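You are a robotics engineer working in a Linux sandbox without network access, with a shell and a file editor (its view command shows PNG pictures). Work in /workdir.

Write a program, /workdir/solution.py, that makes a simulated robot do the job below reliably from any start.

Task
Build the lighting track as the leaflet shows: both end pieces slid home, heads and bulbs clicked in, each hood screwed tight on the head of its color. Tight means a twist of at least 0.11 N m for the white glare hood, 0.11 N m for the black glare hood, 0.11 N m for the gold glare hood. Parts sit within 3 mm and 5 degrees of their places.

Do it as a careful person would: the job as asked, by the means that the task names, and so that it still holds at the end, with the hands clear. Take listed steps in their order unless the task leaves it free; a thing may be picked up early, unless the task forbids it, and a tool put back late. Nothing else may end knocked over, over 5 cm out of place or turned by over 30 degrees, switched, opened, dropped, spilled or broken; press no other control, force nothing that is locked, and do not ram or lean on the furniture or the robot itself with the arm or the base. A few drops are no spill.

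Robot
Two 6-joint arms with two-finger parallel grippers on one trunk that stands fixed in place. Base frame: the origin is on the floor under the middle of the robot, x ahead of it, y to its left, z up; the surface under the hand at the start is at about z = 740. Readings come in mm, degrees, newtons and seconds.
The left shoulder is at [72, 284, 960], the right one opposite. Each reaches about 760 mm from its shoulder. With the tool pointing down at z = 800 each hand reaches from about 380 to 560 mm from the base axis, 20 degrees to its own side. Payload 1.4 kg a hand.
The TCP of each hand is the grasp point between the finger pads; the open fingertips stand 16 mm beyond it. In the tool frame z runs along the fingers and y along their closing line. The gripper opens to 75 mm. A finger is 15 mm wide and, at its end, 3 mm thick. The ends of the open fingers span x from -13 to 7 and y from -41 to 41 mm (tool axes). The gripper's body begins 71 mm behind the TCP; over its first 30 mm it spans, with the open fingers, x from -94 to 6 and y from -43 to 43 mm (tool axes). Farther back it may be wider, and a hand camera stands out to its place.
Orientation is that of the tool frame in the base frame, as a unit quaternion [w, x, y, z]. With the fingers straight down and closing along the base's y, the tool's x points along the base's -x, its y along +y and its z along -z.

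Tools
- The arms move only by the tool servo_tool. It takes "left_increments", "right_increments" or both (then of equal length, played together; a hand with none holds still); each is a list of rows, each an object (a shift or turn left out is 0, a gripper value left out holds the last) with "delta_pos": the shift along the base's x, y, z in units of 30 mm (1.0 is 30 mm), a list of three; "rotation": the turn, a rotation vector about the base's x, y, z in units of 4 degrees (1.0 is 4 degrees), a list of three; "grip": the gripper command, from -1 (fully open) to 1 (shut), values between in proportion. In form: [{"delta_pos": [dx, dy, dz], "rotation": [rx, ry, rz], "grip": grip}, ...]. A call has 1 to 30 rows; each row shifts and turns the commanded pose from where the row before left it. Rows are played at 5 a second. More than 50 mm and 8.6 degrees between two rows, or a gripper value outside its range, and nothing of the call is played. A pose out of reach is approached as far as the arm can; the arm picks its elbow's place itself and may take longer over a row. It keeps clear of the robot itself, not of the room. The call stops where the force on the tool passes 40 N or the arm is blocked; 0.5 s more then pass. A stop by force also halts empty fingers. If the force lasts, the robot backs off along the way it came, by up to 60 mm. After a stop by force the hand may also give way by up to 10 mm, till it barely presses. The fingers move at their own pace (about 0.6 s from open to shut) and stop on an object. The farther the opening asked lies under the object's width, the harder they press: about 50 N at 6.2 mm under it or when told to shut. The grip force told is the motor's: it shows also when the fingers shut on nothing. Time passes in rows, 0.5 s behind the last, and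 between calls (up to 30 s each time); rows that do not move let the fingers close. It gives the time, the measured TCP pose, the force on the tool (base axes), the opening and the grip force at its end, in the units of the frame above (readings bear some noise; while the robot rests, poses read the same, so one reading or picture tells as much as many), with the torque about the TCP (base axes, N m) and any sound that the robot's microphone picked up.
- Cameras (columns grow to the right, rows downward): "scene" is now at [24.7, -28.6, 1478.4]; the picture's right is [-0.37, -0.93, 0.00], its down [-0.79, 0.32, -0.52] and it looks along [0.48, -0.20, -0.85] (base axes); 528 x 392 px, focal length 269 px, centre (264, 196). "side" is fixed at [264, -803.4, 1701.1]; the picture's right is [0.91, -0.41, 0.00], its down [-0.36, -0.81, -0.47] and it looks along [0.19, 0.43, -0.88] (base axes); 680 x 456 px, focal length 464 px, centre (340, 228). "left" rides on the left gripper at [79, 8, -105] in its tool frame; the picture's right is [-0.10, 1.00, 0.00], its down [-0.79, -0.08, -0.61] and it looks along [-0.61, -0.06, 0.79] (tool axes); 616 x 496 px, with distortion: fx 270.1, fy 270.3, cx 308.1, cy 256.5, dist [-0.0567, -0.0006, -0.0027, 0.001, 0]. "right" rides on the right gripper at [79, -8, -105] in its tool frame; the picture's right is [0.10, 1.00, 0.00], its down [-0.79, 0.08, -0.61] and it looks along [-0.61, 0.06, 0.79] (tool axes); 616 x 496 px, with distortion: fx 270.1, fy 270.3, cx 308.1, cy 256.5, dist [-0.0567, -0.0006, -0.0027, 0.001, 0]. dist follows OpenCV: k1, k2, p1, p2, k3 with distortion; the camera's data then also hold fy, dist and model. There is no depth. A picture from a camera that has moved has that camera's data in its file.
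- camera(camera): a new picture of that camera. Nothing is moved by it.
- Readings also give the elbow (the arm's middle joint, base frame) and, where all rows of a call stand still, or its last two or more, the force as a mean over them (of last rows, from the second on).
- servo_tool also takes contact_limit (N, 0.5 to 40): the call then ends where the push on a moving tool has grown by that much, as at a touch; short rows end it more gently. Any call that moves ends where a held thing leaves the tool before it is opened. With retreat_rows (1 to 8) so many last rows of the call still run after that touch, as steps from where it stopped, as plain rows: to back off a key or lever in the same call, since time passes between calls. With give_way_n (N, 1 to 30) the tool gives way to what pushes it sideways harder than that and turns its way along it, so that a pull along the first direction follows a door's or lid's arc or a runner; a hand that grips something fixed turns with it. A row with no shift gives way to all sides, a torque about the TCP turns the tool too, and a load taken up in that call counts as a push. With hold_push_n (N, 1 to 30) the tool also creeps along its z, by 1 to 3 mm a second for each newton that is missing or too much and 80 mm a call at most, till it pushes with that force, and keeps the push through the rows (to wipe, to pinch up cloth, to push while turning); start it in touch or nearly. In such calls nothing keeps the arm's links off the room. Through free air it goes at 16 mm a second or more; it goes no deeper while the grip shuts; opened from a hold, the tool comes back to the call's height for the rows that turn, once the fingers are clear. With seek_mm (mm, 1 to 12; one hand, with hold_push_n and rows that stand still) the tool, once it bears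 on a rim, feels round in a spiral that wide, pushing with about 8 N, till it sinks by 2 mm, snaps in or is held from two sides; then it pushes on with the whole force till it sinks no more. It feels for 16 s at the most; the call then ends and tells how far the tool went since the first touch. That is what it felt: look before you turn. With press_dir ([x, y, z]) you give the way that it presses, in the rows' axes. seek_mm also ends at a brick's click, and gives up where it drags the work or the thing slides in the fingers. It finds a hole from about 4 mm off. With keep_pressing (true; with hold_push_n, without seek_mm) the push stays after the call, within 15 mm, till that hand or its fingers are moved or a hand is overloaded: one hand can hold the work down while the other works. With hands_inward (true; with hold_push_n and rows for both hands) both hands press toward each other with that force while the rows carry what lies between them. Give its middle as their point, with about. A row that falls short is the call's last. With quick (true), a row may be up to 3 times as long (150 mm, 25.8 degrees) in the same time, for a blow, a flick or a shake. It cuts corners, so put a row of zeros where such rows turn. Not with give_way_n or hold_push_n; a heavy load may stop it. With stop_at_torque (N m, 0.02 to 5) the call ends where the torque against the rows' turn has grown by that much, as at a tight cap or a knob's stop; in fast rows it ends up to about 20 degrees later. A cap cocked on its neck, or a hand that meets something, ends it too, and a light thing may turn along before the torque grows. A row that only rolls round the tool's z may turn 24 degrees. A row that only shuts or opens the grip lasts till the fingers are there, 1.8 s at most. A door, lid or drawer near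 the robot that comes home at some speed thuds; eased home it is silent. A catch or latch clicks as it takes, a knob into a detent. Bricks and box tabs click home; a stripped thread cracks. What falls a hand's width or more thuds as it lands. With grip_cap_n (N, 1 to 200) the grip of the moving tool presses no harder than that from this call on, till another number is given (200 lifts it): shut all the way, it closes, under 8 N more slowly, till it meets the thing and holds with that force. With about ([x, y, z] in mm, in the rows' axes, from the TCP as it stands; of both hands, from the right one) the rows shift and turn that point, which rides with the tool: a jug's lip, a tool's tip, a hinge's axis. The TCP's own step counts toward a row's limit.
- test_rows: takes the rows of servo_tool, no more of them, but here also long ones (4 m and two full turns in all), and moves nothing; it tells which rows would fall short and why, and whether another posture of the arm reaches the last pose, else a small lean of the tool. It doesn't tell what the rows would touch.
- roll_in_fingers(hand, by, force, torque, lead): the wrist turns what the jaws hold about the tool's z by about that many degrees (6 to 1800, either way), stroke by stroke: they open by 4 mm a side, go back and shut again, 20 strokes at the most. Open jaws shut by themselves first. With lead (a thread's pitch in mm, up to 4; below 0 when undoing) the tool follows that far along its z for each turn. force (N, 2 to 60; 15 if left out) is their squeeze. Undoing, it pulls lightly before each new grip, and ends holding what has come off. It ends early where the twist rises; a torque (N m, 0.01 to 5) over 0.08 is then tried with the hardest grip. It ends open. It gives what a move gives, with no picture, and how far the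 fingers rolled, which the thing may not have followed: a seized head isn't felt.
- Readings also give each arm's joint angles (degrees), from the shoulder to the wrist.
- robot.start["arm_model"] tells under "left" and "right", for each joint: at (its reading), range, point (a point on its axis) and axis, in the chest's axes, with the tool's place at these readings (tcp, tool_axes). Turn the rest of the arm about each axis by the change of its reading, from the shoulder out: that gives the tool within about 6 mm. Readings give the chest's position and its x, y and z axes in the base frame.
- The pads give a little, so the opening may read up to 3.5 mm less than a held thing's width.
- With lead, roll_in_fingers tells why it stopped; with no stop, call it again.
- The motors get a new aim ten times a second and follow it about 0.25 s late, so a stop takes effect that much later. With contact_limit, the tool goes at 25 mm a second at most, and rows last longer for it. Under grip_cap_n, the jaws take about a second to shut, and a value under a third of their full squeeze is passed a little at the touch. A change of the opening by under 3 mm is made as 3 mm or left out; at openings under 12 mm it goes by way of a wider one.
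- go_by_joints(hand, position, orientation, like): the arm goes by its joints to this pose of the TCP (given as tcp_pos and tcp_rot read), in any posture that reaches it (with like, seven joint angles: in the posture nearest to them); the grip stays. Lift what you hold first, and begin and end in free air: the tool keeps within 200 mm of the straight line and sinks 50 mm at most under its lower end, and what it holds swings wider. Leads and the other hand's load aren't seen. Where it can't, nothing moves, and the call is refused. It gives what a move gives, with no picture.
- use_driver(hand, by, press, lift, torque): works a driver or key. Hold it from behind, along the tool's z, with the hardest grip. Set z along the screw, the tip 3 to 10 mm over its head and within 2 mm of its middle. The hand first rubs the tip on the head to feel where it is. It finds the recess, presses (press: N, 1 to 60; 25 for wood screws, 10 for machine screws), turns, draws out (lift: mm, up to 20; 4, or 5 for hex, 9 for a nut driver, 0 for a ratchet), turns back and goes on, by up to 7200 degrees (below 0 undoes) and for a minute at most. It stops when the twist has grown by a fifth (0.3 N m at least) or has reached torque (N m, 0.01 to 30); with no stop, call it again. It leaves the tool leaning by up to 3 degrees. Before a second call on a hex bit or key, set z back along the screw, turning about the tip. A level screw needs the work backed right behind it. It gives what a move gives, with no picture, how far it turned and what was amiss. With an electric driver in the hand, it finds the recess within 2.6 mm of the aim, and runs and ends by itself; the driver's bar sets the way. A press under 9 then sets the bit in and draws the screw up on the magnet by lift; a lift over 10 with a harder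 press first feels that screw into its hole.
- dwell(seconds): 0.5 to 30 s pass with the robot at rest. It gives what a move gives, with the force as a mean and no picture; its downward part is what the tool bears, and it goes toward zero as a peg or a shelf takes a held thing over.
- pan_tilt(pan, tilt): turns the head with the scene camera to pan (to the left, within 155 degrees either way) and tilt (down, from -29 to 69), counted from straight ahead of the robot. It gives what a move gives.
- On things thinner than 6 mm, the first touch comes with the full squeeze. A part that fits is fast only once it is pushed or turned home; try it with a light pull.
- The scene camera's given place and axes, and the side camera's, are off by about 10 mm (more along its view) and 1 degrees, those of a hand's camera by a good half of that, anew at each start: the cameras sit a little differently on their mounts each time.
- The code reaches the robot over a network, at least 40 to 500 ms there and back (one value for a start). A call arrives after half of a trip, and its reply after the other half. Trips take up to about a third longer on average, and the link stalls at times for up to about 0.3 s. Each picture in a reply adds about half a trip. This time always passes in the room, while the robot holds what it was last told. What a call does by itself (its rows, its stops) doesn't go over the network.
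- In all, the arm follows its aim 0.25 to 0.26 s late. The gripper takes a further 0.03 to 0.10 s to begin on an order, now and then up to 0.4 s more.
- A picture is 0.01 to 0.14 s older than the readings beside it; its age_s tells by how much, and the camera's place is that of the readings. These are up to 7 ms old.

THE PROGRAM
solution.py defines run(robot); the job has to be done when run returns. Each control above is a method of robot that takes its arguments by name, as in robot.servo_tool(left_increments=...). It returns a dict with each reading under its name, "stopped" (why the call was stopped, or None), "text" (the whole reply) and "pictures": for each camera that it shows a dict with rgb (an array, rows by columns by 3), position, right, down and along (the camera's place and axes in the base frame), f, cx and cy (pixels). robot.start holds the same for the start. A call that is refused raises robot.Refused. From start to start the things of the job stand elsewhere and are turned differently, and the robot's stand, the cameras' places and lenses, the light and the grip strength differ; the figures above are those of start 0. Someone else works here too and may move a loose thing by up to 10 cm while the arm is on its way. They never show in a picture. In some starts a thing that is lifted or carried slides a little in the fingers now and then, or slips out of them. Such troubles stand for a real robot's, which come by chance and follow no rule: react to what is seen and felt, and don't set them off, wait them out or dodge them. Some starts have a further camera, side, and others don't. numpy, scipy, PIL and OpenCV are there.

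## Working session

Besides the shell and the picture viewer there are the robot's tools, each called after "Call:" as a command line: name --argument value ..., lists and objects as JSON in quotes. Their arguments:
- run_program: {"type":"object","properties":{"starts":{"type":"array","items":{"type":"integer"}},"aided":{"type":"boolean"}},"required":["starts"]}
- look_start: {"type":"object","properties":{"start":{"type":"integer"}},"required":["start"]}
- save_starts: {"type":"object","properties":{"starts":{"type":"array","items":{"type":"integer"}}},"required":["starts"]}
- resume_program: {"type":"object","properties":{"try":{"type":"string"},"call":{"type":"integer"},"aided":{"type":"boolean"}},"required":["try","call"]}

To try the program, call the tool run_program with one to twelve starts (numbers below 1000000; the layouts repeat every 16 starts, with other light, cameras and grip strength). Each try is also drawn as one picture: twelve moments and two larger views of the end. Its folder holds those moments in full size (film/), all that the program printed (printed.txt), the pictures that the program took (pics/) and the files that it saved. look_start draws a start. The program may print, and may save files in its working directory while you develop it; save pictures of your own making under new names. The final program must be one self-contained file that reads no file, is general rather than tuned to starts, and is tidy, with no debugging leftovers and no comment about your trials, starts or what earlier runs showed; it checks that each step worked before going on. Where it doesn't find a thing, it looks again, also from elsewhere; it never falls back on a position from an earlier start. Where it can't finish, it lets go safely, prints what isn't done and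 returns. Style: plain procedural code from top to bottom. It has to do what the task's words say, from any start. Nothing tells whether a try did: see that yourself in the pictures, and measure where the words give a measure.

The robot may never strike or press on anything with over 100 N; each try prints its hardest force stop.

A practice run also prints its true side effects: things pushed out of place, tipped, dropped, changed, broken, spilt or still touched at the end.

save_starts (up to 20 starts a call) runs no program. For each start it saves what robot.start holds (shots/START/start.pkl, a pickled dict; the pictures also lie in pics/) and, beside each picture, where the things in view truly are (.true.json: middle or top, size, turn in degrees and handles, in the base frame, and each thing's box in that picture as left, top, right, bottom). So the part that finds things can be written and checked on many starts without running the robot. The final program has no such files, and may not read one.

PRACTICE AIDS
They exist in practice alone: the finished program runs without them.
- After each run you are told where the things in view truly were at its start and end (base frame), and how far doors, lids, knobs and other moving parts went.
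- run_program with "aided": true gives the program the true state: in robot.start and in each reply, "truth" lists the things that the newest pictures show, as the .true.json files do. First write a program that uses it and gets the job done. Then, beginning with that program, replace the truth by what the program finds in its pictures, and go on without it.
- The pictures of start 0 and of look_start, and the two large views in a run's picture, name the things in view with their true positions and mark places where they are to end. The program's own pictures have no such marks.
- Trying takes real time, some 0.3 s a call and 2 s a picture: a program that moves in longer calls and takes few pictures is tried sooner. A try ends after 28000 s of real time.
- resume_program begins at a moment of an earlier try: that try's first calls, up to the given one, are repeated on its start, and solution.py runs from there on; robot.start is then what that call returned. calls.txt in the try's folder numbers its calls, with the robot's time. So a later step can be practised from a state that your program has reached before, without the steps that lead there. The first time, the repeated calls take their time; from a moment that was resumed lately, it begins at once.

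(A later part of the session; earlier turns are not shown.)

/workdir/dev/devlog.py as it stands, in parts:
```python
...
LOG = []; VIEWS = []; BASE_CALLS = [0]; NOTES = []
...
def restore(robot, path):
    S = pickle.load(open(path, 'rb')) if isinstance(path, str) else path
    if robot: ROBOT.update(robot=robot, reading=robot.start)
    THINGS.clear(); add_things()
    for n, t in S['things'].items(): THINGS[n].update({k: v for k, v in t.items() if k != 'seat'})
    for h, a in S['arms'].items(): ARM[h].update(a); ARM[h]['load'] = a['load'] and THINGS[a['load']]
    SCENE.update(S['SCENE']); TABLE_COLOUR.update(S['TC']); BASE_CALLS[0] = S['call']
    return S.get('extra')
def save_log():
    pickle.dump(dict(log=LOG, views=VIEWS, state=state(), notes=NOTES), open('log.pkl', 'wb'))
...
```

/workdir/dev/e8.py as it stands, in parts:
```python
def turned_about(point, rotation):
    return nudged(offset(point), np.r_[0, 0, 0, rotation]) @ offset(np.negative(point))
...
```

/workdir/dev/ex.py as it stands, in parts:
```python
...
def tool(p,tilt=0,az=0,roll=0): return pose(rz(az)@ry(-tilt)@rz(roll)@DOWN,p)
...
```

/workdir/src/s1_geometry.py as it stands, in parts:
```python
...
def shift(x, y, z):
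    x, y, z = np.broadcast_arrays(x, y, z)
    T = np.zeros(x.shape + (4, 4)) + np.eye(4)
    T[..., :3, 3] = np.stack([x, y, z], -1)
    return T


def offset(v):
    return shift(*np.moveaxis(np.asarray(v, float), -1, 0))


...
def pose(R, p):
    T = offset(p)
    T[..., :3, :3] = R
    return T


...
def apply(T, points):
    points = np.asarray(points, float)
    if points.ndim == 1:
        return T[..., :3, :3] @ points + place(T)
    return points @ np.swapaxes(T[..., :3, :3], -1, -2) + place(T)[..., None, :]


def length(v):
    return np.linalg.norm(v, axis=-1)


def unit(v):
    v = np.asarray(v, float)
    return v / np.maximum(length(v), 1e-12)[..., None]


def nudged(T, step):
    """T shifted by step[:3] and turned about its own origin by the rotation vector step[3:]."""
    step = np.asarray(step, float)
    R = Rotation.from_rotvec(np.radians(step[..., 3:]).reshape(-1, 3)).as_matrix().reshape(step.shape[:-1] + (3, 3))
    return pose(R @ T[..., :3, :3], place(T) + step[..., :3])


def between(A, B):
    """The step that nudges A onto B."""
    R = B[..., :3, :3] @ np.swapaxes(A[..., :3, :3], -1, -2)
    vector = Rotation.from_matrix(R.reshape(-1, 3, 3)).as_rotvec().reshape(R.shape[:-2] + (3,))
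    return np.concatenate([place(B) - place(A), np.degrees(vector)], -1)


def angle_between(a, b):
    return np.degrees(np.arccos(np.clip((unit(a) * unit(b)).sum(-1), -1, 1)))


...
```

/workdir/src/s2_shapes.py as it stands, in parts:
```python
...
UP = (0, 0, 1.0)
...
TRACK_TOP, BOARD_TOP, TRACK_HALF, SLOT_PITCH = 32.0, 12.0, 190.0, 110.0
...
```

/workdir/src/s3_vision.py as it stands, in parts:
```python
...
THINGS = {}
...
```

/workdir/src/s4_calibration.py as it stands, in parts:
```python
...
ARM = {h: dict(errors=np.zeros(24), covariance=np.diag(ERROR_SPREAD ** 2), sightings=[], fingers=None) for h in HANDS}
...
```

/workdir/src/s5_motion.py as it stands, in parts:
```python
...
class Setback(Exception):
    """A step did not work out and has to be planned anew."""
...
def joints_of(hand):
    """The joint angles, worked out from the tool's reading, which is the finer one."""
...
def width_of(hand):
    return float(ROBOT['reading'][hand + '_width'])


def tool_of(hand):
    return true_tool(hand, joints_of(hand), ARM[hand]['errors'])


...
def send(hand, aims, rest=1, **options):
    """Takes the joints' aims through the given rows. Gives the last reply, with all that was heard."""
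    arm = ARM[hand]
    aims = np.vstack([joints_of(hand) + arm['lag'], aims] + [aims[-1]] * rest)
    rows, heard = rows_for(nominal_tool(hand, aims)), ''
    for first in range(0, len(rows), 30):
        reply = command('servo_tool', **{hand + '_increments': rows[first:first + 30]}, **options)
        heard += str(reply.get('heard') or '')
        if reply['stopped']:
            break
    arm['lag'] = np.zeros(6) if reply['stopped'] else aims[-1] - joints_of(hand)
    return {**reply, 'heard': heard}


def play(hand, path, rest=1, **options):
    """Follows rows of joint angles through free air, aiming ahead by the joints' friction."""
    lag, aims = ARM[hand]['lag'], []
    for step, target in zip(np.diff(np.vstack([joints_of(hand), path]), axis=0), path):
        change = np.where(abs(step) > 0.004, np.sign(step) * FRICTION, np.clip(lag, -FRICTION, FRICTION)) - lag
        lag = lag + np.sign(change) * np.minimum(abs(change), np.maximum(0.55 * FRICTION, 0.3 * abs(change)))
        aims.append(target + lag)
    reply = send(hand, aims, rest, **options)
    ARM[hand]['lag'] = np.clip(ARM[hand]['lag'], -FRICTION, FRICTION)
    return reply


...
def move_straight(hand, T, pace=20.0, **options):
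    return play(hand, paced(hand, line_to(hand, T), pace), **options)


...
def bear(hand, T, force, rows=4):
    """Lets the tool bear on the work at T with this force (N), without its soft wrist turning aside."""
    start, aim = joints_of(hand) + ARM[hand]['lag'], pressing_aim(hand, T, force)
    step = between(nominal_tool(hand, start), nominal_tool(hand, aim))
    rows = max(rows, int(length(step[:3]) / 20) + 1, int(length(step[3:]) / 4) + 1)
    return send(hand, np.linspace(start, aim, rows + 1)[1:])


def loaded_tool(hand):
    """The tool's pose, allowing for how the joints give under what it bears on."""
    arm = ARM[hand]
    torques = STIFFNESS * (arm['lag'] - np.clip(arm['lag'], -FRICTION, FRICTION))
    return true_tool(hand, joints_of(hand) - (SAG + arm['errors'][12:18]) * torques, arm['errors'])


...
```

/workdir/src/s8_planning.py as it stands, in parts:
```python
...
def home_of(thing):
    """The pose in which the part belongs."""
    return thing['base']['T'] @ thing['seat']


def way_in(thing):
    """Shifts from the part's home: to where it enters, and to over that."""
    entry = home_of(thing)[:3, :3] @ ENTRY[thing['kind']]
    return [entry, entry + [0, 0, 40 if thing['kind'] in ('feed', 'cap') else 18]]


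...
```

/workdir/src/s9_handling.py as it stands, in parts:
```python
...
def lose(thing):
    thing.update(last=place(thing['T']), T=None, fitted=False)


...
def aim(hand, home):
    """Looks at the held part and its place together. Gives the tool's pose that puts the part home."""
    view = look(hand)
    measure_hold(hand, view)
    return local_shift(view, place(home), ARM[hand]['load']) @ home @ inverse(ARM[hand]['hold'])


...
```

```bash
cd /workdir; cat src/s9_handling.py dev/e6.py dev/devlog.py dev/build.sh dev/lib.py dev/show.py
```

```text
# ---------------------------------------------------------------- handling

def lose(thing):
    thing.update(last=place(thing['T']), T=None, fitted=False)


def close_fit(view, thing, T, stiffness, others, reach=14):
    """Fits one thing to a close view, from about the pose T."""
    maps = loose_evidence(view, others)
    starts = [T, match(view, maps, thing['model'], T[None], reach, detail=70)[0][0]]
    fit = max((fit_edges(view, thing['model'], start, T, stiffness, others, (7, 5, 4, 3, 2)) for start in starts), key=lambda f: f['support'])
    total, telling, _ = agreement(view, maps, thing['model'], fit['T'])
    fit['purity'] = total / max(telling, 50)
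    return fit


def inspect(hand, thing):
    """Looks at a lying part from close by and corrects its pose."""
    view = look(hand)
    flat = np.allclose(levelled(thing, shift(0, 0, 1) @ thing['T']), thing['T'], atol=0.2)
    fit = close_fit(view, thing, thing['T'], spring(4, 4, 1.5, 0.7, 0.7, 5) if flat else spring(4, 4, 2, 3, 3, 4), known_things(thing))
    if fit['support'] < 0.4 or fit['purity'] < 0.4:
        lose(thing)
        search([view])
        raise Setback(f'the {thing["name"]} is not where it was')
    return fit['T']


def measure_hold(hand, view):
    """Measures how the part sits between the fingers, where it may have slid or pivoted. Gives the fit's support."""
    arm = ARM[hand]
    thing, tool = arm['load'], view['tool']
    axes = np.kron(np.eye(2), tool[:3, :3])
    stiffness = axes @ spring(3, 1, 3, 2, 5, 3) @ axes.T
    fingers = dict(model=gripper_model(view['width']), T=tool)
    bare, fits = {**view, 'clear': view['inside']}, []
    for x, z, angle in zip(*grid((0, -5, 5), (0, -4, 4, 9), (0, -8, 8, -16, 16, -25, 25))):
        T = tool @ shift(x, 0, PAD + z) @ ry(angle) @ shift(0, 0, -PAD) @ arm['hold']
        fit = fit_edges(bare, thing['model'], T, T, stiffness, [fingers], (8, 5, 3))
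        change = between(tool @ arm['hold'], fit['T'])
        fits.append((fit['support'] - 0.003 * length(change[:3]) - 0.002 * length(change[3:]), fit['T']))
    starts = [T for _, T in sorted(fits, key=lambda fit: -fit[0])[:3]]
    fit = max((fit_edges(bare, thing['model'], T, T, stiffness, [fingers], (3, 2.5, 2, 2)) for T in starts), key=lambda fit: fit['support'])
    thing['T'], arm['hold'] = fit['T'], inverse(tool) @ fit['T']
    return fit['support']


def pick_up(thing, leg):
    hand = leg['hand']
    set_grip(hand, opening_for(leg['width']))
    travel(hand, joints_for(hand, hover(thing['T'] @ leg['grasp'])))
    tool = inspect(hand, thing) @ leg['grasp']
    move_straight(hand, nudged(tool, 0.45 * between(tool, hover(tool))), 10)
    thing['T'] = inspect(hand, thing)
    tool = thing['T'] @ leg['grasp']
    move_straight(hand, tool, 8)
    settle(hand, tool, 1.5)
    hold = inverse(tool_of(hand)) @ thing['T']
    hold[1, 3] = inverse(leg['grasp'])[1, 3]
    set_grip(hand, 0)
    ARM[hand].update(load=thing, hold=hold)
    move_straight(hand, hover(tool), 10)
    return measure_hold(hand, look(hand))


def local_shift(view, origin, held):
    """How far off the track and what is fitted on it appear in a close view, as a pose to put before theirs."""
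    fixed = [t for t in known_things() if t['fitted'] or t['kind'] == 'track']
    stiffness, step = spring(2.5, 2.5, 2, 0.3, 0.3, 0.3), np.zeros(6)
    for reach in (7, 5, 3, 2, 2):
        C = nudged(offset(origin), step) @ offset(-origin)
        H, b = stiffness, -stiffness @ step
        for t in fixed:
            edges = visible_edges(view, t['model'], C @ t['T'], known_things(t))
            near = length(edges['X'] - origin) < 150
            terms = edge_equations(view, {key: value[near] for key, value in edges.items()}, reach, origin)
            H, b = H + terms[0], b + terms[1]
        step = step + np.linalg.solve(H, b)
    return nudged(offset(origin), step) @ offset(-origin)


def aim(hand, home):
    """Looks at the held part and its place together. Gives the tool's pose that puts the part home."""
    view = look(hand)
    measure_hold(hand, view)
    return local_shift(view, place(home), ARM[hand]['load']) @ home @ inverse(ARM[hand]['hold'])


def line_up(hand, thing):
    """Brings the held part before its place. Gives the tool's pose that puts it home."""
    way, table = way_in(thing), grasps(thing)
    homes = home_of(thing) @ table['alike']
    costs = stance_costs(hand, homes @ inverse(ARM[hand]['hold']), width_of(hand), obstacles_for(hand, thing), way)
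    if thing['kind'] == 'hood':
        costs = np.max([np.roll(costs, k) for k in range(4)], 0)
    home = homes[costs.argmin()]
    travel(hand, joints_for(hand, offset(way[1]) @ home @ inverse(ARM[hand]['hold'])))
    tool = aim(hand, home)
    for _ in range(4):
        move_straight(hand, offset(way[0]) @ tool, 8)
        settle(hand, offset(way[0]) @ tool)
        tool = aim(hand, home)
        miss = between(offset(way[0]) @ tool, tool_of(hand))
        if length(miss[:3]) < 0.9 and length(miss[3:]) < 0.8:
            break
    return tool, home


def let_go(hand):
    """Opens the fingers and backs the hand off."""
    arm, tool = ARM[hand], tool_of(hand)
    arm['load']['T'] = tool @ arm['hold']
    set_grip(hand, opening_for(width_of(hand)))
    arm.update(load=None, hold=None)
    move_straight(hand, hover(tool), 12)


def put_down(hand, thing, rest):
    tools = rest @ grasps(thing)['alike'] @ inverse(ARM[hand]['hold'])
    tool = tools[stance_costs(hand, tools, width_of(hand), obstacles_for(hand, thing)).argmin()]
    travel(hand, joints_for(hand, hover(tool)))
    move_straight(hand, shift(0, 0, 6) @ tool, 12)
    move_straight(hand, tool, 3)
    let_go(hand)
    thing.update(T=levelled(thing, thing['T']), shunned=0.0)
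    thing['T'] = inspect(hand, thing)
def fetch(th):
    while True:
        t, leg = next_leg(th); hand = leg['hand']; print(t['name'], hand, round(leg['cost'], 1), leg['rest'] is not None)
        fit = pick_up(t, leg); print(' hold', round(fit['support'], 2), between(inverse(leg['grasp']), ARM[hand]['hold']), width_of(hand))
        if leg['rest'] is None: return hand
        put_down(hand, t, leg['rest'])
def test_push(hand, th, tool, forces, lead=6, home=None):
    d = -unit(way_in(th)[0] * ([1, 1, 0] if th['kind'] in ('feed', 'cap') else 1)); down = np.array([0, 0, -5.0]) * (abs(d[2]) < .5)
    def at(s):
        if not down.any(): return offset(s * d) @ tool
        edge = offset(apply(THINGS['track']['T'], [0, -np.sign(d[1]) * TRACK_HALF, BOARD_TOP]))
        return offset(s * d + [0, 0, -1]) @ nudged(edge, np.r_[0, 0, 0, np.cross(UP, d) * 3 * min(1, -s / 10)]) @ inverse(edge) @ tool
    if down.any(): bear(hand, at(-21), down)
    for f in forces:
        s = min(between(tool, loaded_tool(hand))[:3] @ d + lead, 0)
        r = bear(hand, at(s), down + f * d, 4); print(f' F{f}', between(tool, loaded_tool(hand)), brief(r, hand))
        if th['kind'] != 'head': look(hand)
        if r['heard']: break
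    s = between(tool, loaded_tool(hand))[:3] @ d
    bear(hand, offset(s * d) @ tool, 0 * d, 4)
def run(robot):
    X = restore(robot, '/workdir/runs/011_start10/ck_endcap.pkl'); hand, tool, home = X['hand'], X['tool'], X['home']
    try:
        th = THINGS['end cap']; test_push(hand, th, tool, (3, 4, 6, 10, 14, 18)); let_go(hand); th.update(T=home, fitted=True); look(hand)
        for name in ('white head', 'black head', 'gold head', 'bulb 1'):
            th = THINGS[name]; hand = fetch(th)
            tool, home = line_up(hand, th); print(' miss', between(offset(way_in(th)[0]) @ tool, tool_of(hand)), 'local', between(home @ inverse(ARM[hand]['hold']), tool))
            command('dwell', seconds=0.5); checkpoint(name.replace(' ', ''), tool=tool, home=home, hand=hand)
            if th['kind'] == 'head': test_push(hand, th, tool, (0, 0, 2, 8, 13, 17, 21, 25))
            else: test_push(hand, th, tool, (0, 0, 0, 0, 2, 5, 9, 13, 17, 21), 10)
            let_go(hand); th.update(T=home, fitted=True); look(hand)
        command('dwell', seconds=0.5); checkpoint('end')
    finally:
        save_log()


# ---- development logging
import pickle, time, os
LOG = []; VIEWS = []; BASE_CALLS = [0]; NOTES = []
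_command = command
def command(name, **arguments):
    reply = _command(name, **arguments)
    LOG.append((name, arguments, {k: v for k, v in reply.items() if k != 'pictures'}))
    return reply
_look = look
def look(hand):
    v = _look(hand)
    v['call'] = BASE_CALLS[0] + len(LOG); v['poses'] = {n: (t['T'], t['fitted']) for n, t in THINGS.items()}
    v['load'] = ARM[hand]['load'] and ARM[hand]['load']['name']; v['hold'] = ARM[hand]['hold']; v['truth'] = ROBOT['reading'].get('truth')
    VIEWS.append(slim(v)); return v
def slim(view):
    return {k: v for k, v in view.items() if k not in ('smooth', 'tones', 'zone')}
def state():
    things = {n: {k: v for k, v in t.items() if k not in ('model', 'base')} for n, t in THINGS.items()}
    arms = {h: {**a, 'load': a.get('load') and a['load']['name']} for h, a in ARM.items()}
    return dict(things=things, arms=arms, SCENE=SCENE, TC=TABLE_COLOUR, call=BASE_CALLS[0] + len(LOG))
def checkpoint(name, **extra):
    pickle.dump({**state(), 'extra': extra}, open(f'ck_{name}.pkl', 'wb')); print(f'[ck {name} call {BASE_CALLS[0] + len(LOG)} t {ROBOT["reading"]["time"]:.0f}]')
def restore(robot, path):
    S = pickle.load(open(path, 'rb')) if isinstance(path, str) else path
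    if robot: ROBOT.update(robot=robot, reading=robot.start)
    THINGS.clear(); add_things()
    for n, t in S['things'].items(): THINGS[n].update({k: v for k, v in t.items() if k != 'seat'})
    for h, a in S['arms'].items(): ARM[h].update(a); ARM[h]['load'] = a['load'] and THINGS[a['load']]
    SCENE.update(S['SCENE']); TABLE_COLOUR.update(S['TC']); BASE_CALLS[0] = S['call']
    return S.get('extra')
def save_log():
    pickle.dump(dict(log=LOG, views=VIEWS, state=state(), notes=NOTES), open('log.pkl', 'wb'))
def brief(reply, hand):
    t = reply['text']; lines = [l for l in t.split('\n') if not l.startswith(('left_', 'right_', 'chest', 'head pan', 'time', 'left joints', 'right joints'))]
    return f"w={reply[hand + '_width']} F={np.round(reply[hand + '_contact_force']).astype(int)} {reply['stopped'] or ''} " + ' '.join(lines)[:330]
np.set_printoptions(precision=1, suppress=True, linewidth=170)
def look_at(hand, point, direction, dist):
    n = 30000; d = unit(unit(direction) + RANDOM.normal(0, .25, (n, 3))); r = dist * RANDOM.uniform(.9, 1.8, n); eye = point + d * r[:, None]
    z = unit(-d + RANDOM.normal(0, .35, (n, 3))); x = unit(np.cross(z, RANDOM.normal(0, 1, (n, 3))))
    cams = pose(np.stack([x, np.cross(z, x), z], -1), eye); tools = cams @ inverse(camera_mount(hand, ARM[hand]['errors']))
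    q = joints_for(hand, tools); loc = apply(inverse(cams), point)
    ok = np.nonzero((joint_margin(q) > 4) & (abs(loc[:, 0] / loc[:, 2]) < .7) & (loc[:, 1] / loc[:, 2] > -.7) & (loc[:, 1] / loc[:, 2] < -.05) & (loc[:, 2] > 0))[0]
    ok = ok[arm_room(hand, q[ok])[:, 0] > 15]
    i = ok[np.argmin(angle_between(d[ok], direction) / 15 + r[ok] / dist * 2)]
    travel(hand, q[i]); return look(hand)
#!/bin/bash
# build.sh [extra files]
cd /workdir; cat src/s[0-9]*.py > solution.py; for f in "$@"; do cat dev/$f >> solution.py; done; python -m py_compile solution.py && wc -l solution.py
import pickle,sys,time,glob,json
sys.path.insert(0,'/workdir/dev')
for _f in sorted(glob.glob('/workdir/src/s[0-9]*.py')): exec(compile(open(_f).read(),_f,'exec'))
from mont import mont
np.set_printoptions(precision=2,suppress=True,linewidth=170)
def reset():
    THINGS.clear(); TABLE_COLOUR.clear()
    for h in HANDS: ARM[h].update(errors=np.zeros(24),covariance=np.diag(ERROR_SPREAD**2),sightings=[],fingers=None)
def old_views(run):
    log=pickle.load(open(f'/workdir/runs/{run}/log.pkl','rb')); V=[]; last=None
    for name,kw,rep in log:
        if 'left_tcp_pos' in rep: last=rep
        if name=='camera':
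            h=kw['camera']; v=make_view(rep['pictures'][h],h); v['truth']=rep.get('truth'); v['rep']=last
            if h in HANDS: v.update(q=np.delete(last[h+'_joint angles'],2),width=last[h+'_width'])
            V.append(v)
    return V,log
def draw(v,things,scale=1.5,gain=1.4,others=None):
    im=cv2.resize(np.clip(v['rgb'][...,::-1]*gain,0,255).astype(np.uint8),None,fx=scale,fy=scale,interpolation=cv2.INTER_CUBIC)
    for t in things:
        e=visible_edges(v,t['model'],t['T'],[o for o in things if o is not t])
        for p in e['pixels']: cv2.circle(im,tuple(np.round(((p+.5)*scale-.5)*8).astype(int)),5,(0,255,0),-1,cv2.LINE_AA,3)
    return im
def load_survey(run):
    D=pickle.load(open(f'/workdir/runs/{run}/log.pkl','rb')); E=D['extra']; reset()
    ARM.update(E['ARM']); THINGS.update(E['THINGS']); SCENE.update(E['SCENE']); TABLE_COLOUR.update(E['TC'])
    for t in THINGS.values(): t['model']=make_model(t['kind'],t['colour'])
    for v in E['views']+[E['head']]: sort_tones(v)
    return E['views'],E['head'],D
def truth_of(D):
    out={}
    for rep in [D['start']]+[r for _,_,r in D['log']]:
        for t in rep.get('truth') or []:
            key=t['name'] if 'spot' not in t['name'] else t['name']+str(round(t['centre'][0]/20))+str(round(t['centre'][1]/20))
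            out[key]=t
    return list(out.values())
def compare(D,verbose=True):
    tr=[t for t in truth_of(D) if 'centre' in t]
    alias=lambda n:{'bulb':'spot bulb'}.get(n[:-2],n.replace(' head',' track head').replace(' hood',' glare hood') if 'block' not in n else n)
    P=[];out=[]
    for t in THINGS.values():
        if t['kind'] in('track',): continue
        c=[u for u in tr if u['name']==alias(t['name'])]
        if t['T'] is None: out.append((t,None)); continue
        if not c: continue
        u=min(c,key=lambda u:length(np.array(u['centre'])-place(t['T']))); out.append((t,u))
        if t['kind']!='leaflet' and length(np.array(u['centre'])-place(t['T']))<60: P.append(np.r_[place(t['T']),u['centre']])
    P=np.array(P); f=lambda p:(apply(shift(p[0],p[1],0)@rz(p[2]),P[:,:3])-P[:,3:])[:,:2].ravel()
    p=least_squares(f,np.zeros(3),loss='soft_l1',f_scale=2).x; F=shift(p[0],p[1],0)@rz(p[2])
    for t,u in out:
        if u is None: print('   MISSING',t['name']); continue
        T=F@t['T']; e=place(T)-u['centre']; tilt=np.degrees(np.arccos(np.clip(T[2,2],-1,1))); yaw=np.degrees(np.arctan2(T[1,0],T[0,0])); d=t.get('dbg',{})
        dy=0 if t['kind'] in ROUND else (yaw-u['yaw']+90)%180-90 if 'block' in t['kind'] else (yaw-u['yaw']+180)%360-180
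        bad=abs(e[1])>15 if t['kind']=='leaflet' else (length(e)>4.5 or abs(tilt-u['tilt'])>3 or abs(dy)>4 or d.get('support',0)<.55)
        if verbose or bad: print('  ','BAD' if bad else '   ',f"{t['name']:11s} e={e.round(1)} tilt {tilt:.0f}/{u['tilt']} dyaw {dy:.0f} sup {d.get('support',0):.2f} pur {d.get('purity',0):.2f} sc {d.get('score',0):.0f}")
    return F
def load_found(s):
    import os
    f=f'/workdir/dev/found{s}.pkl'; V,H,D=load_survey(f'007_start{s}')
    if not os.path.exists(f):
        TABLE_COLOUR.clear()
        for v in V: sort_tones(v)
        find_leaflet(V); find_things(V); pickle.dump({n:t['T'] for n,t in THINGS.items()},open(f,'wb'))
    THINGS.clear(); add_things()
    for n,T in pickle.load(open(f,'rb')).items(): THINGS[n]['T']=T
    return V,H,D
ORDER=['power feed','end cap']+[c+' head' for c in COLOURS]+[f'bulb {i}' for i in (1,2,3)]+[c+' hood' for c in COLOURS]
exec(open('/workdir/dev/devlog.py').read()); np.set_printoptions(precision=2,suppress=True,linewidth=170)
def load_run(run):
    D=pickle.load(open(f'/workdir/runs/{run}/log.pkl','rb')); restore(None,D['state']); return D
def at_view(v):
    for n,(T,f) in v['poses'].items(): THINGS[n].update(T=T,fitted=f)
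    for h in HANDS: ARM[h].update(load=None,hold=None)
    if v['load']: ARM[v['camera']].update(load=THINGS[v['load']],hold=v['hold']); THINGS[v['load']]['T']=v['tool']@v['hold']
    sort_tones(v)
def show(V,cols=4,scale=.75,gain=1.4,overlay=True):
    ims=[]
    for v in V:
        at_view(v); im=draw(v,[t for t in known_things() if t['kind']!='leaflet'] if overlay else [],scale,gain); im=cv2.rotate(im,cv2.ROTATE_180); cv2.putText(im,f"{v['call']} {v['camera']}",(5,18),0,.6,(0,255,255),2); ims.append(im)
    mont(ims,cols,rot=False)
def zoom(v,p,things=(),h=40,s=6,gain=1.3):
    c=project(v,p)[0]; c0=np.round(c).astype(int)-h
    M=np.float32([[s,0,-c0[0]*s+s/2-.5],[0,s,-c0[1]*s+s/2-.5]]); im=cv2.warpAffine(np.clip(v['rgb'][...,::-1]*gain,0,255).astype(np.uint8),M,(2*h*s,2*h*s),flags=cv2.INTER_CUBIC)
    for t in things:
        for q in visible_edges({**v,'clear':v['inside']},t['model'],t['T'],[o for o in things if o is not t])['pixels']: cv2.circle(im,tuple(np.round((q-c0+.5)*s-.5).astype(int)),1,(0,255,0),-1)
    return im
exec(open('/workdir/dev/lib.py').read())
D=load_run(sys.argv[1]); V=D['views']; sel=eval('V['+sys.argv[2]+']') if ':' in sys.argv[2] else [v for v in V if v['call'] in eval('['+sys.argv[2]+']')]
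show(sel,int(sys.argv[3]) if len(sys.argv)>3 else 4,float(sys.argv[4]) if len(sys.argv)>4 else .72,overlay=len(sys.argv)<6)
```

View /workdir/start0/pics/000_side.png

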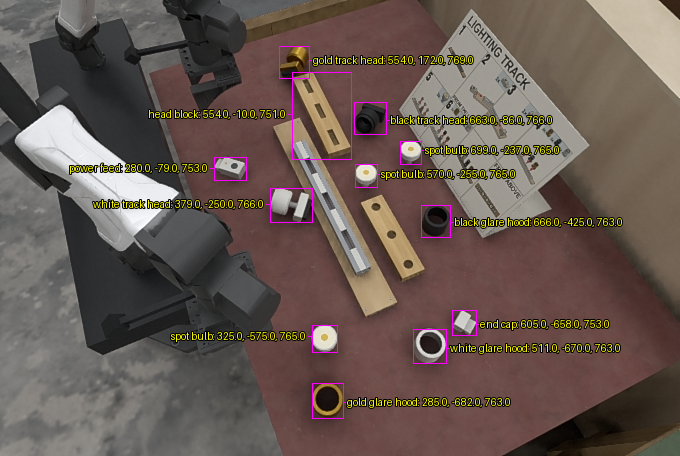

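```bash
cd /workdir; cat dev/e9.py dev/e8.py dev/t21.py; ls runs runs/014_start10 runs/016_start10; cat runs/014_start10/printed.txt | cut -c1-220 | head -80
```

```text
def run(robot):
    restore(robot, '/workdir/runs/011_start10/ck_end.pkl'); hand = 'left'
    try:
        set_grip(hand, 75); T = THINGS['gold head']['T']
        for d in ([0, 1, -.3], [0, .5, -1], [1, .4, -.3], [-1, .4, -.3]): look_at(hand, apply(T, [0, 0, -42]), T[:3, :3] @ d, 75)
        T = THINGS['white head']['T']
        for d in ([0, .2, 1], [0, 1, .4]): look_at(hand, apply(T, [0, 0, 35]), T[:3, :3] @ d, 90)
        look_at(hand, apply(THINGS['track']['T'], [0, 0, 32]), [-.2, .1, 1], 80)
        look_at(hand, apply(THINGS['bulb 1']['T'], [0, 0, -15]), [1, .3, .4], 85)
        look_at(hand, apply(THINGS['gold hood']['T'], [0, 0, 0]), [0, .3, 1], 95)
    finally:
        save_log()
def turned_about(point, rotation):
    return nudged(offset(point), np.r_[0, 0, 0, rotation]) @ offset(np.negative(point))
def head_path(home, sx=1, sy=1):
    corner = np.array([25 * sx, 5.85 * sy, -44.5])
    stages = [(7, 7, 4, 2.5, 15), (7, 7, 4, 2.5, 8), (7, 5, 4, -2.2, 7), (7, 0, 3, -1, 4), (6, 0, -2.5, 0, 4), (0, 0, -2, 0, 3), (0, 0, 0, 0, 1.5)]
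    return [home @ shift(-sx * dx, -sy * dy, z) @ turned_about(corner, [-sy * b, sx * a, 0]) @ inverse(home) for a, b, dx, dy, z in stages]
def run(robot):
    X = restore(robot, '/workdir/runs/014_start10/ck_whitehead.pkl'); hand, tool, home = X['hand'], X['tool'], X['home']
    try:
        th = THINGS['white head']
        for k, (ex, ey) in enumerate([(0, 0), (1.3, 1), (-1.3, 1), (1.3, -1), (-1.3, -1), (0, 0), (2, 0), (-2, 0)]):
            sx, sy = ((1, 1), (-1, 1), (1, -1), (-1, -1))[k % 4]
            path = [shift(ex, ey, 0) @ P @ tool for P in head_path(home, sx, sy)]
            move_straight(hand, path[0], 5); settle(hand, path[0])
            out = []
            for T in path[1:]:
                r = move_straight(hand, T, 4); m = between(T, tool_of(hand)); out.append(f'{m[0]:.1f},{m[1]:.1f},{m[2]:.1f}|{r[hand + "_contact_force"][2]:.0f}{r["heard"]}')
            print(ex, ey, sx, sy, ' '.join(out), 'z', between(tool, tool_of(hand))[2].round(1)); look(hand)
            move_straight(hand, shift(0, 0, 19) @ tool, 5); h0 = ARM[hand]['hold']; tool = aim(hand, home); print('    hold', between(h0, ARM[hand]['hold']))
    finally:
        save_log()
exec(open('/workdir/dev/lib.py').read())
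D=load_run(sys.argv[1]); V=[v for v in D['views'] if int(sys.argv[2])<=v['call']<=int(sys.argv[3])]
tr=THINGS['track']; prev=np.eye(4); ims=[]
for v in V:
    at_view(v); th=THINGS[v['load']] if v['load'] else th
    if v['load']: measure_hold(v['camera'],v)
    st=prev@tr['T']
    f=fit_edges(v,tr['model'],st,st,spring(10,10,10,3,3,3),[th],(12,9,7,5,4,3,2,2))
    C=f['T']@inverse(tr['T']); prev=C
    if not v['load']: th['T']=fit_edges(v,th['model'],th['T'],th['T'],spring(5,5,5,3,3,3),[],(14,9,6,4,3,2))['T']
    b=between(home_of(th),inverse(C)@th['T'])
    print(v['call'],round(f['support'],2),th['name'],b.round(1), 'hold',between(v['hold'],ARM[v['camera']]['hold']).round(1) if v['load'] else '')
    ims.append(cv2.rotate(zoom(v,place(th['T']),[th,dict(tr,T=f['T'])],h=60,s=4),cv2.ROTATE_180))
mont(ims[-8:],4,rot=False)
runs:
002_start3
003_start3
004_start3
005_start19
005_start3
005_start6
006_start3
007_start0
007_start1
007_start10
007_start11
007_start12
007_start13
007_start2
007_start4
007_start5
007_start7
007_start8
007_start9
008_start10
009_start10
010_start10
011_start10
012_start10
013_start10
014_start10
015_start10
016_start10

runs/014_start10:
calls.txt
ck_blackhead.pkl
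ck_bulb1.pkl
ck_end.pkl
ck_goldhead.pkl
ck_whitehead.pkl
film
film.png
log.pkl
pics
printed.txt
solution.py

runs/016_start10:
calls.txt
film
film.png
log.pkl
pics
printed.txt
solution.py
 F3 [  1.1 -17.    1.9  -3.3  -0.2   0.6] w=35.1 F=[ 2 -6  9]  
 F4 [-0.3 -8.6  1.9 -2.9 -0.1  0.7] w=35.1 F=[ 3 -6  7]  
 F6 [-0.4 -8.   1.5 -2.7  0.3  0.8] w=35.1 F=[-5 -2  8]  
 F10 [ 0.1 -7.4  1.5 -2.6  0.3  0.7] w=35.1 F=[-3 -5  9]  
 F14 [ 1.1 -2.5  2.1 -1.1  0.2  0.8] w=35.1 F=[ -1 -11   9]  
 F18 [-0.5 -2.   0.6 -1.3  0.5  1.2] w=35.1 F=[ -2 -15   9]  
white head left 1.7 False
 hold 0.86 [-0.9  0.   0.1 -0.4 -0.4  0.1] 57.4
 miss [-0.1 -0.1 -0.5  0.2  0.3  0.6] local [ 0.1  0.2  1.2  0.1  0.  -0. ]
[ck whitehead call 180 t 390]
 F0 [-0.4  0.7 15.6 -0.1  0.2  0.9] w=57.4 F=[ 0 -1  1]  
 F0 [-0.6  0.5 12.4 -0.1  0.2  0.9] w=57.4 F=[-1 -1  1]  
 F2 [-1.6  0.8  9.9 -0.2  0.3  0.8] w=57.4 F=[ 1  1 12]  
 F8 [ 2.4  1.3  9.6  0.  -0.6  0.9] w=57.4 F=[-4 -2 22]  
 F13 [ 5.6  1.2  8.7  0.1 -1.7  0.6] w=57.4 F=[-1  0 23]  
 F17 [ 9.3  1.4  6.4  0.  -2.3  0.6] w=57.4 F=[ 0  0 21]  
 F21 [15.2  1.6  4.   0.  -3.4  0.3] w=57.4 F=[ 1  0 21]  
 F25 [15.3  1.   0.3 -0.  -4.   0.9] w=57.4 F=[ 4  0 20]  
black head left 7.5 True
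 hold 0.84 [ 3.6 -0.   1.9 -0.5  1.7 -0.7] 57.7
black head left 1.4 False
 hold 0.83 [-0.8 -0.  -0.3 -0.1 -0.   0.1] 57.4
 miss [ 0.9  0.8  0.  -0.2  0.2 -0.1] local [-0.2 -0.   0.5 -0.  -0.1  0.3]
[ck blackhead call 237 t 512]
 F0 [ 0.2 -1.  15.  -0.1  0.4 -0.5] w=57.4 F=[0 1 1]  
 F0 [-0.3 -0.6 10.6 -0.1  0.5 -0.3] w=57.4 F=[-2  0 10]  
 F2 [ 3.3 -0.9 10.1 -0.1 -0.7 -0.3] w=57.4 F=[-3  0 13]  
 F8 [ 7.8 -1.8 10.1 -0.2 -1.8 -0.5] w=57.4 F=[-2  1 16]  
 F13 [ 9.3 -0.9  9.7 -0.2 -2.3 -0.4] w=57.4 F=[-2  2 18]  
 F17 [ 9.6 -1.1  5.9 -0.2 -2.6 -0.4] w=57.4 F=[ 4 -1  9]  
 F21 [ 7.9 -1.1  1.8 -0.3 -2.2 -0.1] w=57.4 F=[ 1  1 20]  
 F25 [ 7.6 -0.   0.1 -0.2 -2.1  0. ] w=57.4 F=[ 2 -1 20]  
gold head left 2.8 False
 hold 0.88 [-0.6  0.1 -1.1 -0.2 -0.   0.6] 57.4
 miss [ 0.1  0.  -0.1  0.2  0.2  0. ] local [ 0.5  0.4  0.6 -0.3 -0.2 -0. ]
[ck goldhead call 266 t 576]
 F0 [ 0.6 -0.2 15.3  0.2 -0.   0. ] w=57.4 F=[-1  0  1]  
 F0 [ 1.2 -0.6 11.3  0.1 -0.1 -0.1] w=57.4 F=[0 0 2]  
 F2 [-0.6 -1.2  7.   0.1 -0.2 -0.2] w=57.4 F=[-6  3  5]  
 F8 [ 0.8 -0.8  3.  -0.4 -0.9 -0.1] w=57.4 F=[-5  1 16]  
 F13 [ 1.6 -2.6  3.8 -0.4 -1.3 -0.2] w=57.4 F=[-3  2 18]  
 F17 [ 1.6 -2.1  0.5 -0.3 -1.1 -0.2] w=57.4 F=[-1  0 11]  heard: snap
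bulb 1 left 0.0 False
 hold 0.79 [-0.8  0.1 -0.7 -0.1 -0.5  0.3] 48.4
 miss [ 1.  -0.5 -0.6  0.1  0.7 -0.2] local [-0.7  0.6  1.5  0.2 -0.   0.3]
[ck bulb1 call 311 t 669]
 F0 [-0.7 -0.3 30.7  0.   0.3 -0.1] w=48.4 F=[2 0 0]  
 F0 [ 0.1 -0.  21.4  0.  -0.  -0.2] w=48.4 F=[ 0 -1  2]  
 F0 [ 1.1  0.4 12.5  0.2 -0.3 -0. ] w=48.4 F=[-1  0  2]  
 F0 [ 0.9 -0.6  8.7 -0.1 -0.3 -0.2] w=48.4 F=[ 1  1 14]  
 F2 [ 1.7 -0.2  5.2  0.1 -0.3 -0.2] w=48.4 F=[-1 -1 11]  heard: snap
[ck end call 326 t 692]
```

```bash
cd /workdir/src; for f in s[1-9]_*.py; do mv $f s0${f#s}; done; ls
python - <<'E'
import re
p='/workdir/src/s01_geometry.py'; s=open(p).read()
s=s.replace('''def between(A, B):''','''def turned_about(point, rotation):
    """The motion that turns by a rotation vector about a point."""
    rotation = np.asarray(rotation, float)
    return nudged(offset(point), np.concatenate([0 * rotation, rotation], -1)) @ offset(np.negative(point))


def between(A, B):''')
open(p,'w').write(s)
p='/workdir/src/s05_motion.py'; s=open(p).read()
s=s.replace('''    arm['lag'] = np.zeros(6) if reply['stopped'] else aims[-1] - joints_of(hand)
    return {**reply, 'heard': heard}
''','''    arm['lag'] = np.zeros(6) if reply['stopped'] else aims[-1] - joints_of(hand)
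    check_load(hand)
    return {**reply, 'heard': heard}


def check_load(hand):
    """Makes sure that the fingers still stand apart by what they took."""
    arm = ARM[hand]
    thing = arm['load']
    if thing and width_of(hand) < 0.6 * arm['span']:
        thing['T'] = tool_of(hand) @ arm['hold']
        arm.update(load=None, hold=None)
        lose(thing)
        raise Setback(f'the {thing["name"]} slipped out of the fingers')
''')
open(p,'w').write(s)
p='/workdir/src/s09_handling.py'; s=open(p).read()
s=s.replace('''    ARM[hand].update(load=thing, hold=hold)
''','''    ARM[hand].update(load=thing, hold=hold, span=width_of(hand))
''')
open(p,'w').write(s)
E
cat > /workdir/src/s10_fitting.py <<'E'


# ---------------------------------------------------------------- fitting
# Each of these begins with the held part before its place; tool is the pose that puts it home.

NO_FORCE = np.zeros(3)
SLOT_RIM = 10.5   # a head stands this far over its home when its tongue rests on the track
TAPS = [(0, 0), (0, 0), (1.5, 0), (-1.5, 0), (0, 1.7), (0, -1.7), (1.5, 1.7), (-1.5, -1.7), (-1.5, 1.7), (1.5, -1.7), (3, 0), (-3, 0)]


def way_left(hand, tool):
    """Where the tool stands, counted from the given pose."""
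    return between(tool, loaded_tool(hand))[:3]


def relax(hand):
    """Stops bearing on the work, so that the hand does not spring when it opens."""
    bear(hand, loaded_tool(hand), NO_FORCE)


def slide_home(hand, thing, tool):
    """Slides an end piece along the board into the track, nose down until its tongue is in."""
    ahead = -unit(way_in(thing)[0] * [1, 1, 0])
    across, down = np.cross(UP, ahead), np.array([0, 0, -5.0])
    mouth = apply(THINGS['track']['T'], [0, -np.sign(ahead[1]) * TRACK_HALF, BOARD_TOP])

    def stance(short, aside):
        return offset(-short * ahead + aside * across + [0, 0, -1]) @ turned_about(mouth, across * min(3, 0.3 * short)) @ tool

    for aside in (0, 1.5, -1.5):
        bear(hand, stance(21, aside), down)
        for force in (3, 4, 5, 7):
            bear(hand, stance(max(-way_left(hand, tool) @ ahead - 6, 6), aside), down + force * ahead)
        if way_left(hand, tool) @ ahead > -11:
            for force in (10, 14, 18, 22):
                bear(hand, stance(max(-way_left(hand, tool) @ ahead - 6, 0), 0), down + force * ahead)
            return
        bear(hand, shift(0, 0, 3) @ stance(23, 0), NO_FORCE)
    raise Setback(f'the {thing["name"]} does not enter the track')


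def find_slot(hand, thing, tool):
    """Sets the held head lightly on the track at one spot after another, until its tongue sinks into the slot."""
    axes, trim = home_of(thing)[:3, :2], np.zeros(3)
    for spot in TAPS:
        spot = axes @ spot
        bear(hand, offset(spot + trim + [0, 0, SLOT_RIM + 4]) @ tool, NO_FORCE)
        bear(hand, offset(spot + trim + [0, 0, SLOT_RIM - 4]) @ tool, NO_FORCE)
        miss = way_left(hand, tool)
        note('tap', spot[:2], trim[:2], miss)
        if miss[2] < SLOT_RIM - 2.3:
            return
        trim = np.clip(trim + 0.6 * (spot - miss) * [1, 1, 0], -3, 3)
    bear(hand, shift(0, 0, SLOT_RIM + 8) @ tool, NO_FORCE)
    raise Setback(f'the {thing["name"]} does not find its slot')


def press_home(hand, thing, tool, forces):
    """Presses the held part down, step by step harder, until it clicks."""
    trim = np.zeros(3)
    for force in forces:
        height = max(way_left(hand, tool)[2] - (5 if force else 10), 0)
        reply = bear(hand, offset(trim + [0, 0, height]) @ tool, [0, 0, -force])
        note('press', force, between(tool, loaded_tool(hand)), reply['heard'])
        if reply['heard']:
            return
        miss = way_left(hand, tool) * [1, 1, 0]
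        if length(miss) > 6:
            break
        trim = np.clip(trim - 0.7 * miss, -6, 6)
    raise Setback(f'the {thing["name"]} does not click in')
E
cat >> /workdir/dev/devlog.py <<'E'
def note(*a):
    NOTES.append((BASE_CALLS[0] + len(LOG), *a))
    if VERBOSE[0]: print(' ', *[np.round(x, 1) if isinstance(x, (float, np.ndarray)) else x for x in a])
VERBOSE = [True]
E
cat > /workdir/dev/e10.py <<'E'
def run(robot):
    X = restore(robot, '/workdir/runs/014_start10/ck_whitehead.pkl'); hand, tool, home = X['hand'], X['tool'], X['home']
    ARM[hand]['span'] = width_of(hand); VERBOSE[0] = False
    try:
        th = THINGS['white head']; print('lean', angle_between(tool[:3, 2], [0, 0, -1]), tool[:3, 2])
        for k, (ex, ey) in enumerate([(0, 0), (1.3, 1), (-1.3, 1), (1.3, -1), (-1.3, -1), (0, 0), (2, 0), (-2, 0), (0, 2), (0, -2)]):
            n = len(NOTES)
            try: find_slot(hand, th, shift(ex, ey, 0) @ tool); ok = 'ok'
            except Setback: ok = 'FAIL'
            print(ex, ey, ok, ' '.join(f'{t[4][0] + ex:.1f},{t[4][1] + ey:.1f},{t[4][2]:.1f}' for t in NOTES[n:]))
            bear(hand, shift(0, 0, 19) @ tool, NO_FORCE); move_straight(hand, shift(0, 0, 20) @ tool, 5); h0 = ARM[hand]['hold']; t0 = tool; tool = aim(hand, home); print('    hold', between(h0, ARM[hand]['hold']), between(t0, tool))
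    finally:
        save_log()
E
cd /workdir; dev/build.sh devlog.py e10.py
```

```text
s01_geometry.py
s02_shapes.py
s03_vision.py
s04_calibration.py
s05_motion.py
s06_survey.py
s07_finding.py
s08_planning.py
s09_handling.py
1845 solution.py
```

Call:
resume_program --try "014_start10" --call 180 --aided true

```text
start 10: the program ran to its end; ended at 884 s after 244 calls; force stops 0; side effects: tk head0 is still touched; picture: runs/017_start10/film.png
truly, at the start (base frame, mm): power feed middle [220.0, 436.0, 753.0], turned 8.0 degrees; end cap middle [356.0, -64.0, 753.0], turned -49.0 degrees; white track head middle [330.0, 218.0, 766.0], turned -150.0 degrees; black track head middle [595.0, 501.0, 766.0], turned -21.0 degrees; gold track head middle [353.0, 705.0, 766.0], turned -137.0 degrees; spot bulb middle [597.0, 220.0, 765.0], turned -138.0 degrees; spot bulb middle [502.0, 358.0, 765.0], turned -91.0 degrees; spot bulb middle [213.0, 185.0, 765.0], turned -154.0 degrees; white glare hood middle [532.0, -187.0, 763.0], turned 55.0 degrees; black glare hood middle [607.0, -69.0, 763.0], turned 66.0 degrees; gold glare hood middle [342.0, -214.0, 763.0], turned 120.0 degrees; bulb block middle [540.0, 206.0, 751.0], turned -87.0 degrees; head block middle [511.0, 540.0, 751.0], turned -90.0 degrees
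truly, at the end (base frame, mm): power feed middle [411.0, 480.0, 765.0], turned -90.0 degrees; end cap middle [412.0, 77.0, 765.0], turned -90.0 degrees; white track head middle [412.0, 380.0, 827.0], turned 90.0 degrees; black track head middle [595.0, 501.0, 766.0], turned -21.0 degrees; gold track head middle [353.0, 705.0, 766.0], turned -137.0 degrees; spot bulb middle [597.0, 220.0, 765.0], turned -138.0 degrees; spot bulb middle [502.0, 358.0, 765.0], turned -91.0 degrees; spot bulb middle [213.0, 185.0, 765.0], turned -154.0 degrees; white glare hood middle [532.0, -187.0, 763.0], turned 55.0 degrees; black glare hood middle [607.0, -69.0, 763.0], turned 66.0 degrees; gold glare hood middle [342.0, -214.0, 763.0], turned 120.0 degrees; head block middle [511.0, 540.0, 751.0], turned -90.0 degrees; bulb block middle [540.0, 206.0, 751.0], turned -87.0 degrees; leaflet middle [788.0, 223.0, 873.0], turned -92.0 degrees
lean 24.863105510760825 [ 0.4 -0.  -0.9]
0 0 ok -1.1,1.1,9.9 -0.5,-0.3,8.9 -0.1,1.1,8.7 1.3,-1.3,8.9 -1.9,-0.1,10.1 0.8,-0.5,8.2
    hold [-0.3 -0.1  0.5  0.3 -0.2  0.6] [-0.  -0.7  0.4 -0.1  0.2  0.6]
1.3 1 ok 0.2,0.5,8.0
    hold [-0.1  0.   0.2 -0.3 -0.2 -0.7] [ 0.1 -0.4  0.2  0.1  0.3 -0.7]
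-1.3 1 FAIL -2.7,-0.7,9.6 -1.9,1.6,9.1 -1.5,3.6,9.2 -1.5,0.1,9.4 -3.3,0.5,9.3 1.0,1.0,8.9 -2.6,3.0,9.3 1.9,-0.0,9.2 -4.4,-0.9,9.1 1.4,2.0,9.1 -2.2,4.8,9.8 -1.0,-1.7,9.4
    hold [ 0.  -0.  -0.  -0.1 -0.1 -0.1] [ 0.1  0.2 -0.1 -0.2  0.1  0. ]
1.3 -1 FAIL 0.6,-1.5,8.7 2.0,-0.5,10.7 1.6,0.9,9.6 0.7,-3.1,9.4 1.5,-0.3,9.9 3.0,-1.1,10.7 -0.8,0.9,9.3 2.6,-2.4,9.8 -0.7,-2.6,9.6 1.9,0.7,9.3 0.9,1.6,8.5 1.9,-3.7,9.5
    hold [ 0. -0. -0.  0. -0.  0.] [-0.1  0.8  0.  -0.  -0.   0. ]
-1.3 -1 FAIL -3.5,-0.8,10.5 -1.8,-2.2,9.5 -1.1,1.5,8.9 -1.3,-1.9,9.3 -2.4,-0.8,9.6 2.1,-0.6,10.6 -3.0,0.5,9.6 0.6,-2.7,9.9 -3.8,-3.1,9.3 0.9,1.1,9.3 -2.5,1.7,9.4 -0.0,-3.7,9.1
    hold [-0.   0.  -0.   0.2  0.1  0.2] [-0.3  0.9 -0.1  0.3 -0.1  0.2]
0 0 FAIL 3.4,-0.6,11.4 -0.2,0.8,10.9 -0.8,1.3,10.1 1.0,-1.2,11.2 -1.4,0.3,10.2 1.1,0.3,11.3 -1.7,1.3,10.2 2.0,-0.7,11.2 -1.4,-1.2,10.7 2.0,1.2,11.4 -0.6,3.2,10.2 1.3,-2.8,10.8
    hold [-0.  -0.   0.1  0.1 -0.   0.1] [-0.1 -0.4 -0.1 -0.   0.   0.1]
2 0 FAIL 3.4,0.0,10.0 2.2,-0.7,10.2 2.2,1.6,10.0 2.6,-1.1,10.3 0.1,-1.2,10.7 4.2,0.0,9.8 0.7,2.4,9.9 4.5,-1.5,11.1 0.2,-2.3,11.3 4.2,2.1,10.5 2.2,3.5,10.6 1.8,-4.4,10.3
    hold [ 0.1 -0.   0.  -0.  -0.  -0.1] [ 0.   0.6  0.2  0.   0.  -0.1]
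-2 0 FAIL -3.5,-2.6,9.3 -1.5,-0.1,9.7 -2.8,2.7,9.3 -0.9,-0.3,9.9 -3.8,0.3,9.7 -0.1,-0.1,9.9 -3.9,1.6,9.9 2.4,-1.2,9.8 -2.3,-1.4,10.7 -0.5,1.8,10.2 -3.2,2.5,10.0 -2.2,-2.2,10.2
    hold [ 0.1  0.  -0.1 -0.   0.1 -0. ] [ 0.1 -0.3 -0.1 -0.  -0.1 -0.1]
0 2 FAIL 1.3,1.6,9.2 -1.7,1.3,9.5 0.6,3.3,9.9 0.1,0.6,9.7 -2.5,1.7,9.8 2.5,2.3,10.0 -1.2,3.6,10.0 2.2,1.1,10.2 -1.1,1.4,10.2 2.8,2.5,10.9 -0.8,4.4,10.1 1.4,-0.4,10.0
    hold [-0.1  0.   0.  -0.1 -0.3 -0.1] [ 0.3 -1.1  0.3 -0.1  0.3 -0.1]
0 -2 FAIL 1.8,-2.3,10.0 0.0,-2.1,9.6 1.0,-0.7,10.0 -0.7,-3.6,9.6 -2.2,-1.7,9.8 2.1,-1.4,9.7 -0.7,-1.2,10.2 3.4,-3.1,10.4 -2.2,-3.2,10.0 2.4,-0.8,10.4 -1.7,0.4,9.6 -0.8,-4.8,9.4
    hold [-0.  -0.   0.1  0.1 -0.1  0. ] [-0.5  1.3 -0.   0.1  0.1  0. ]
```

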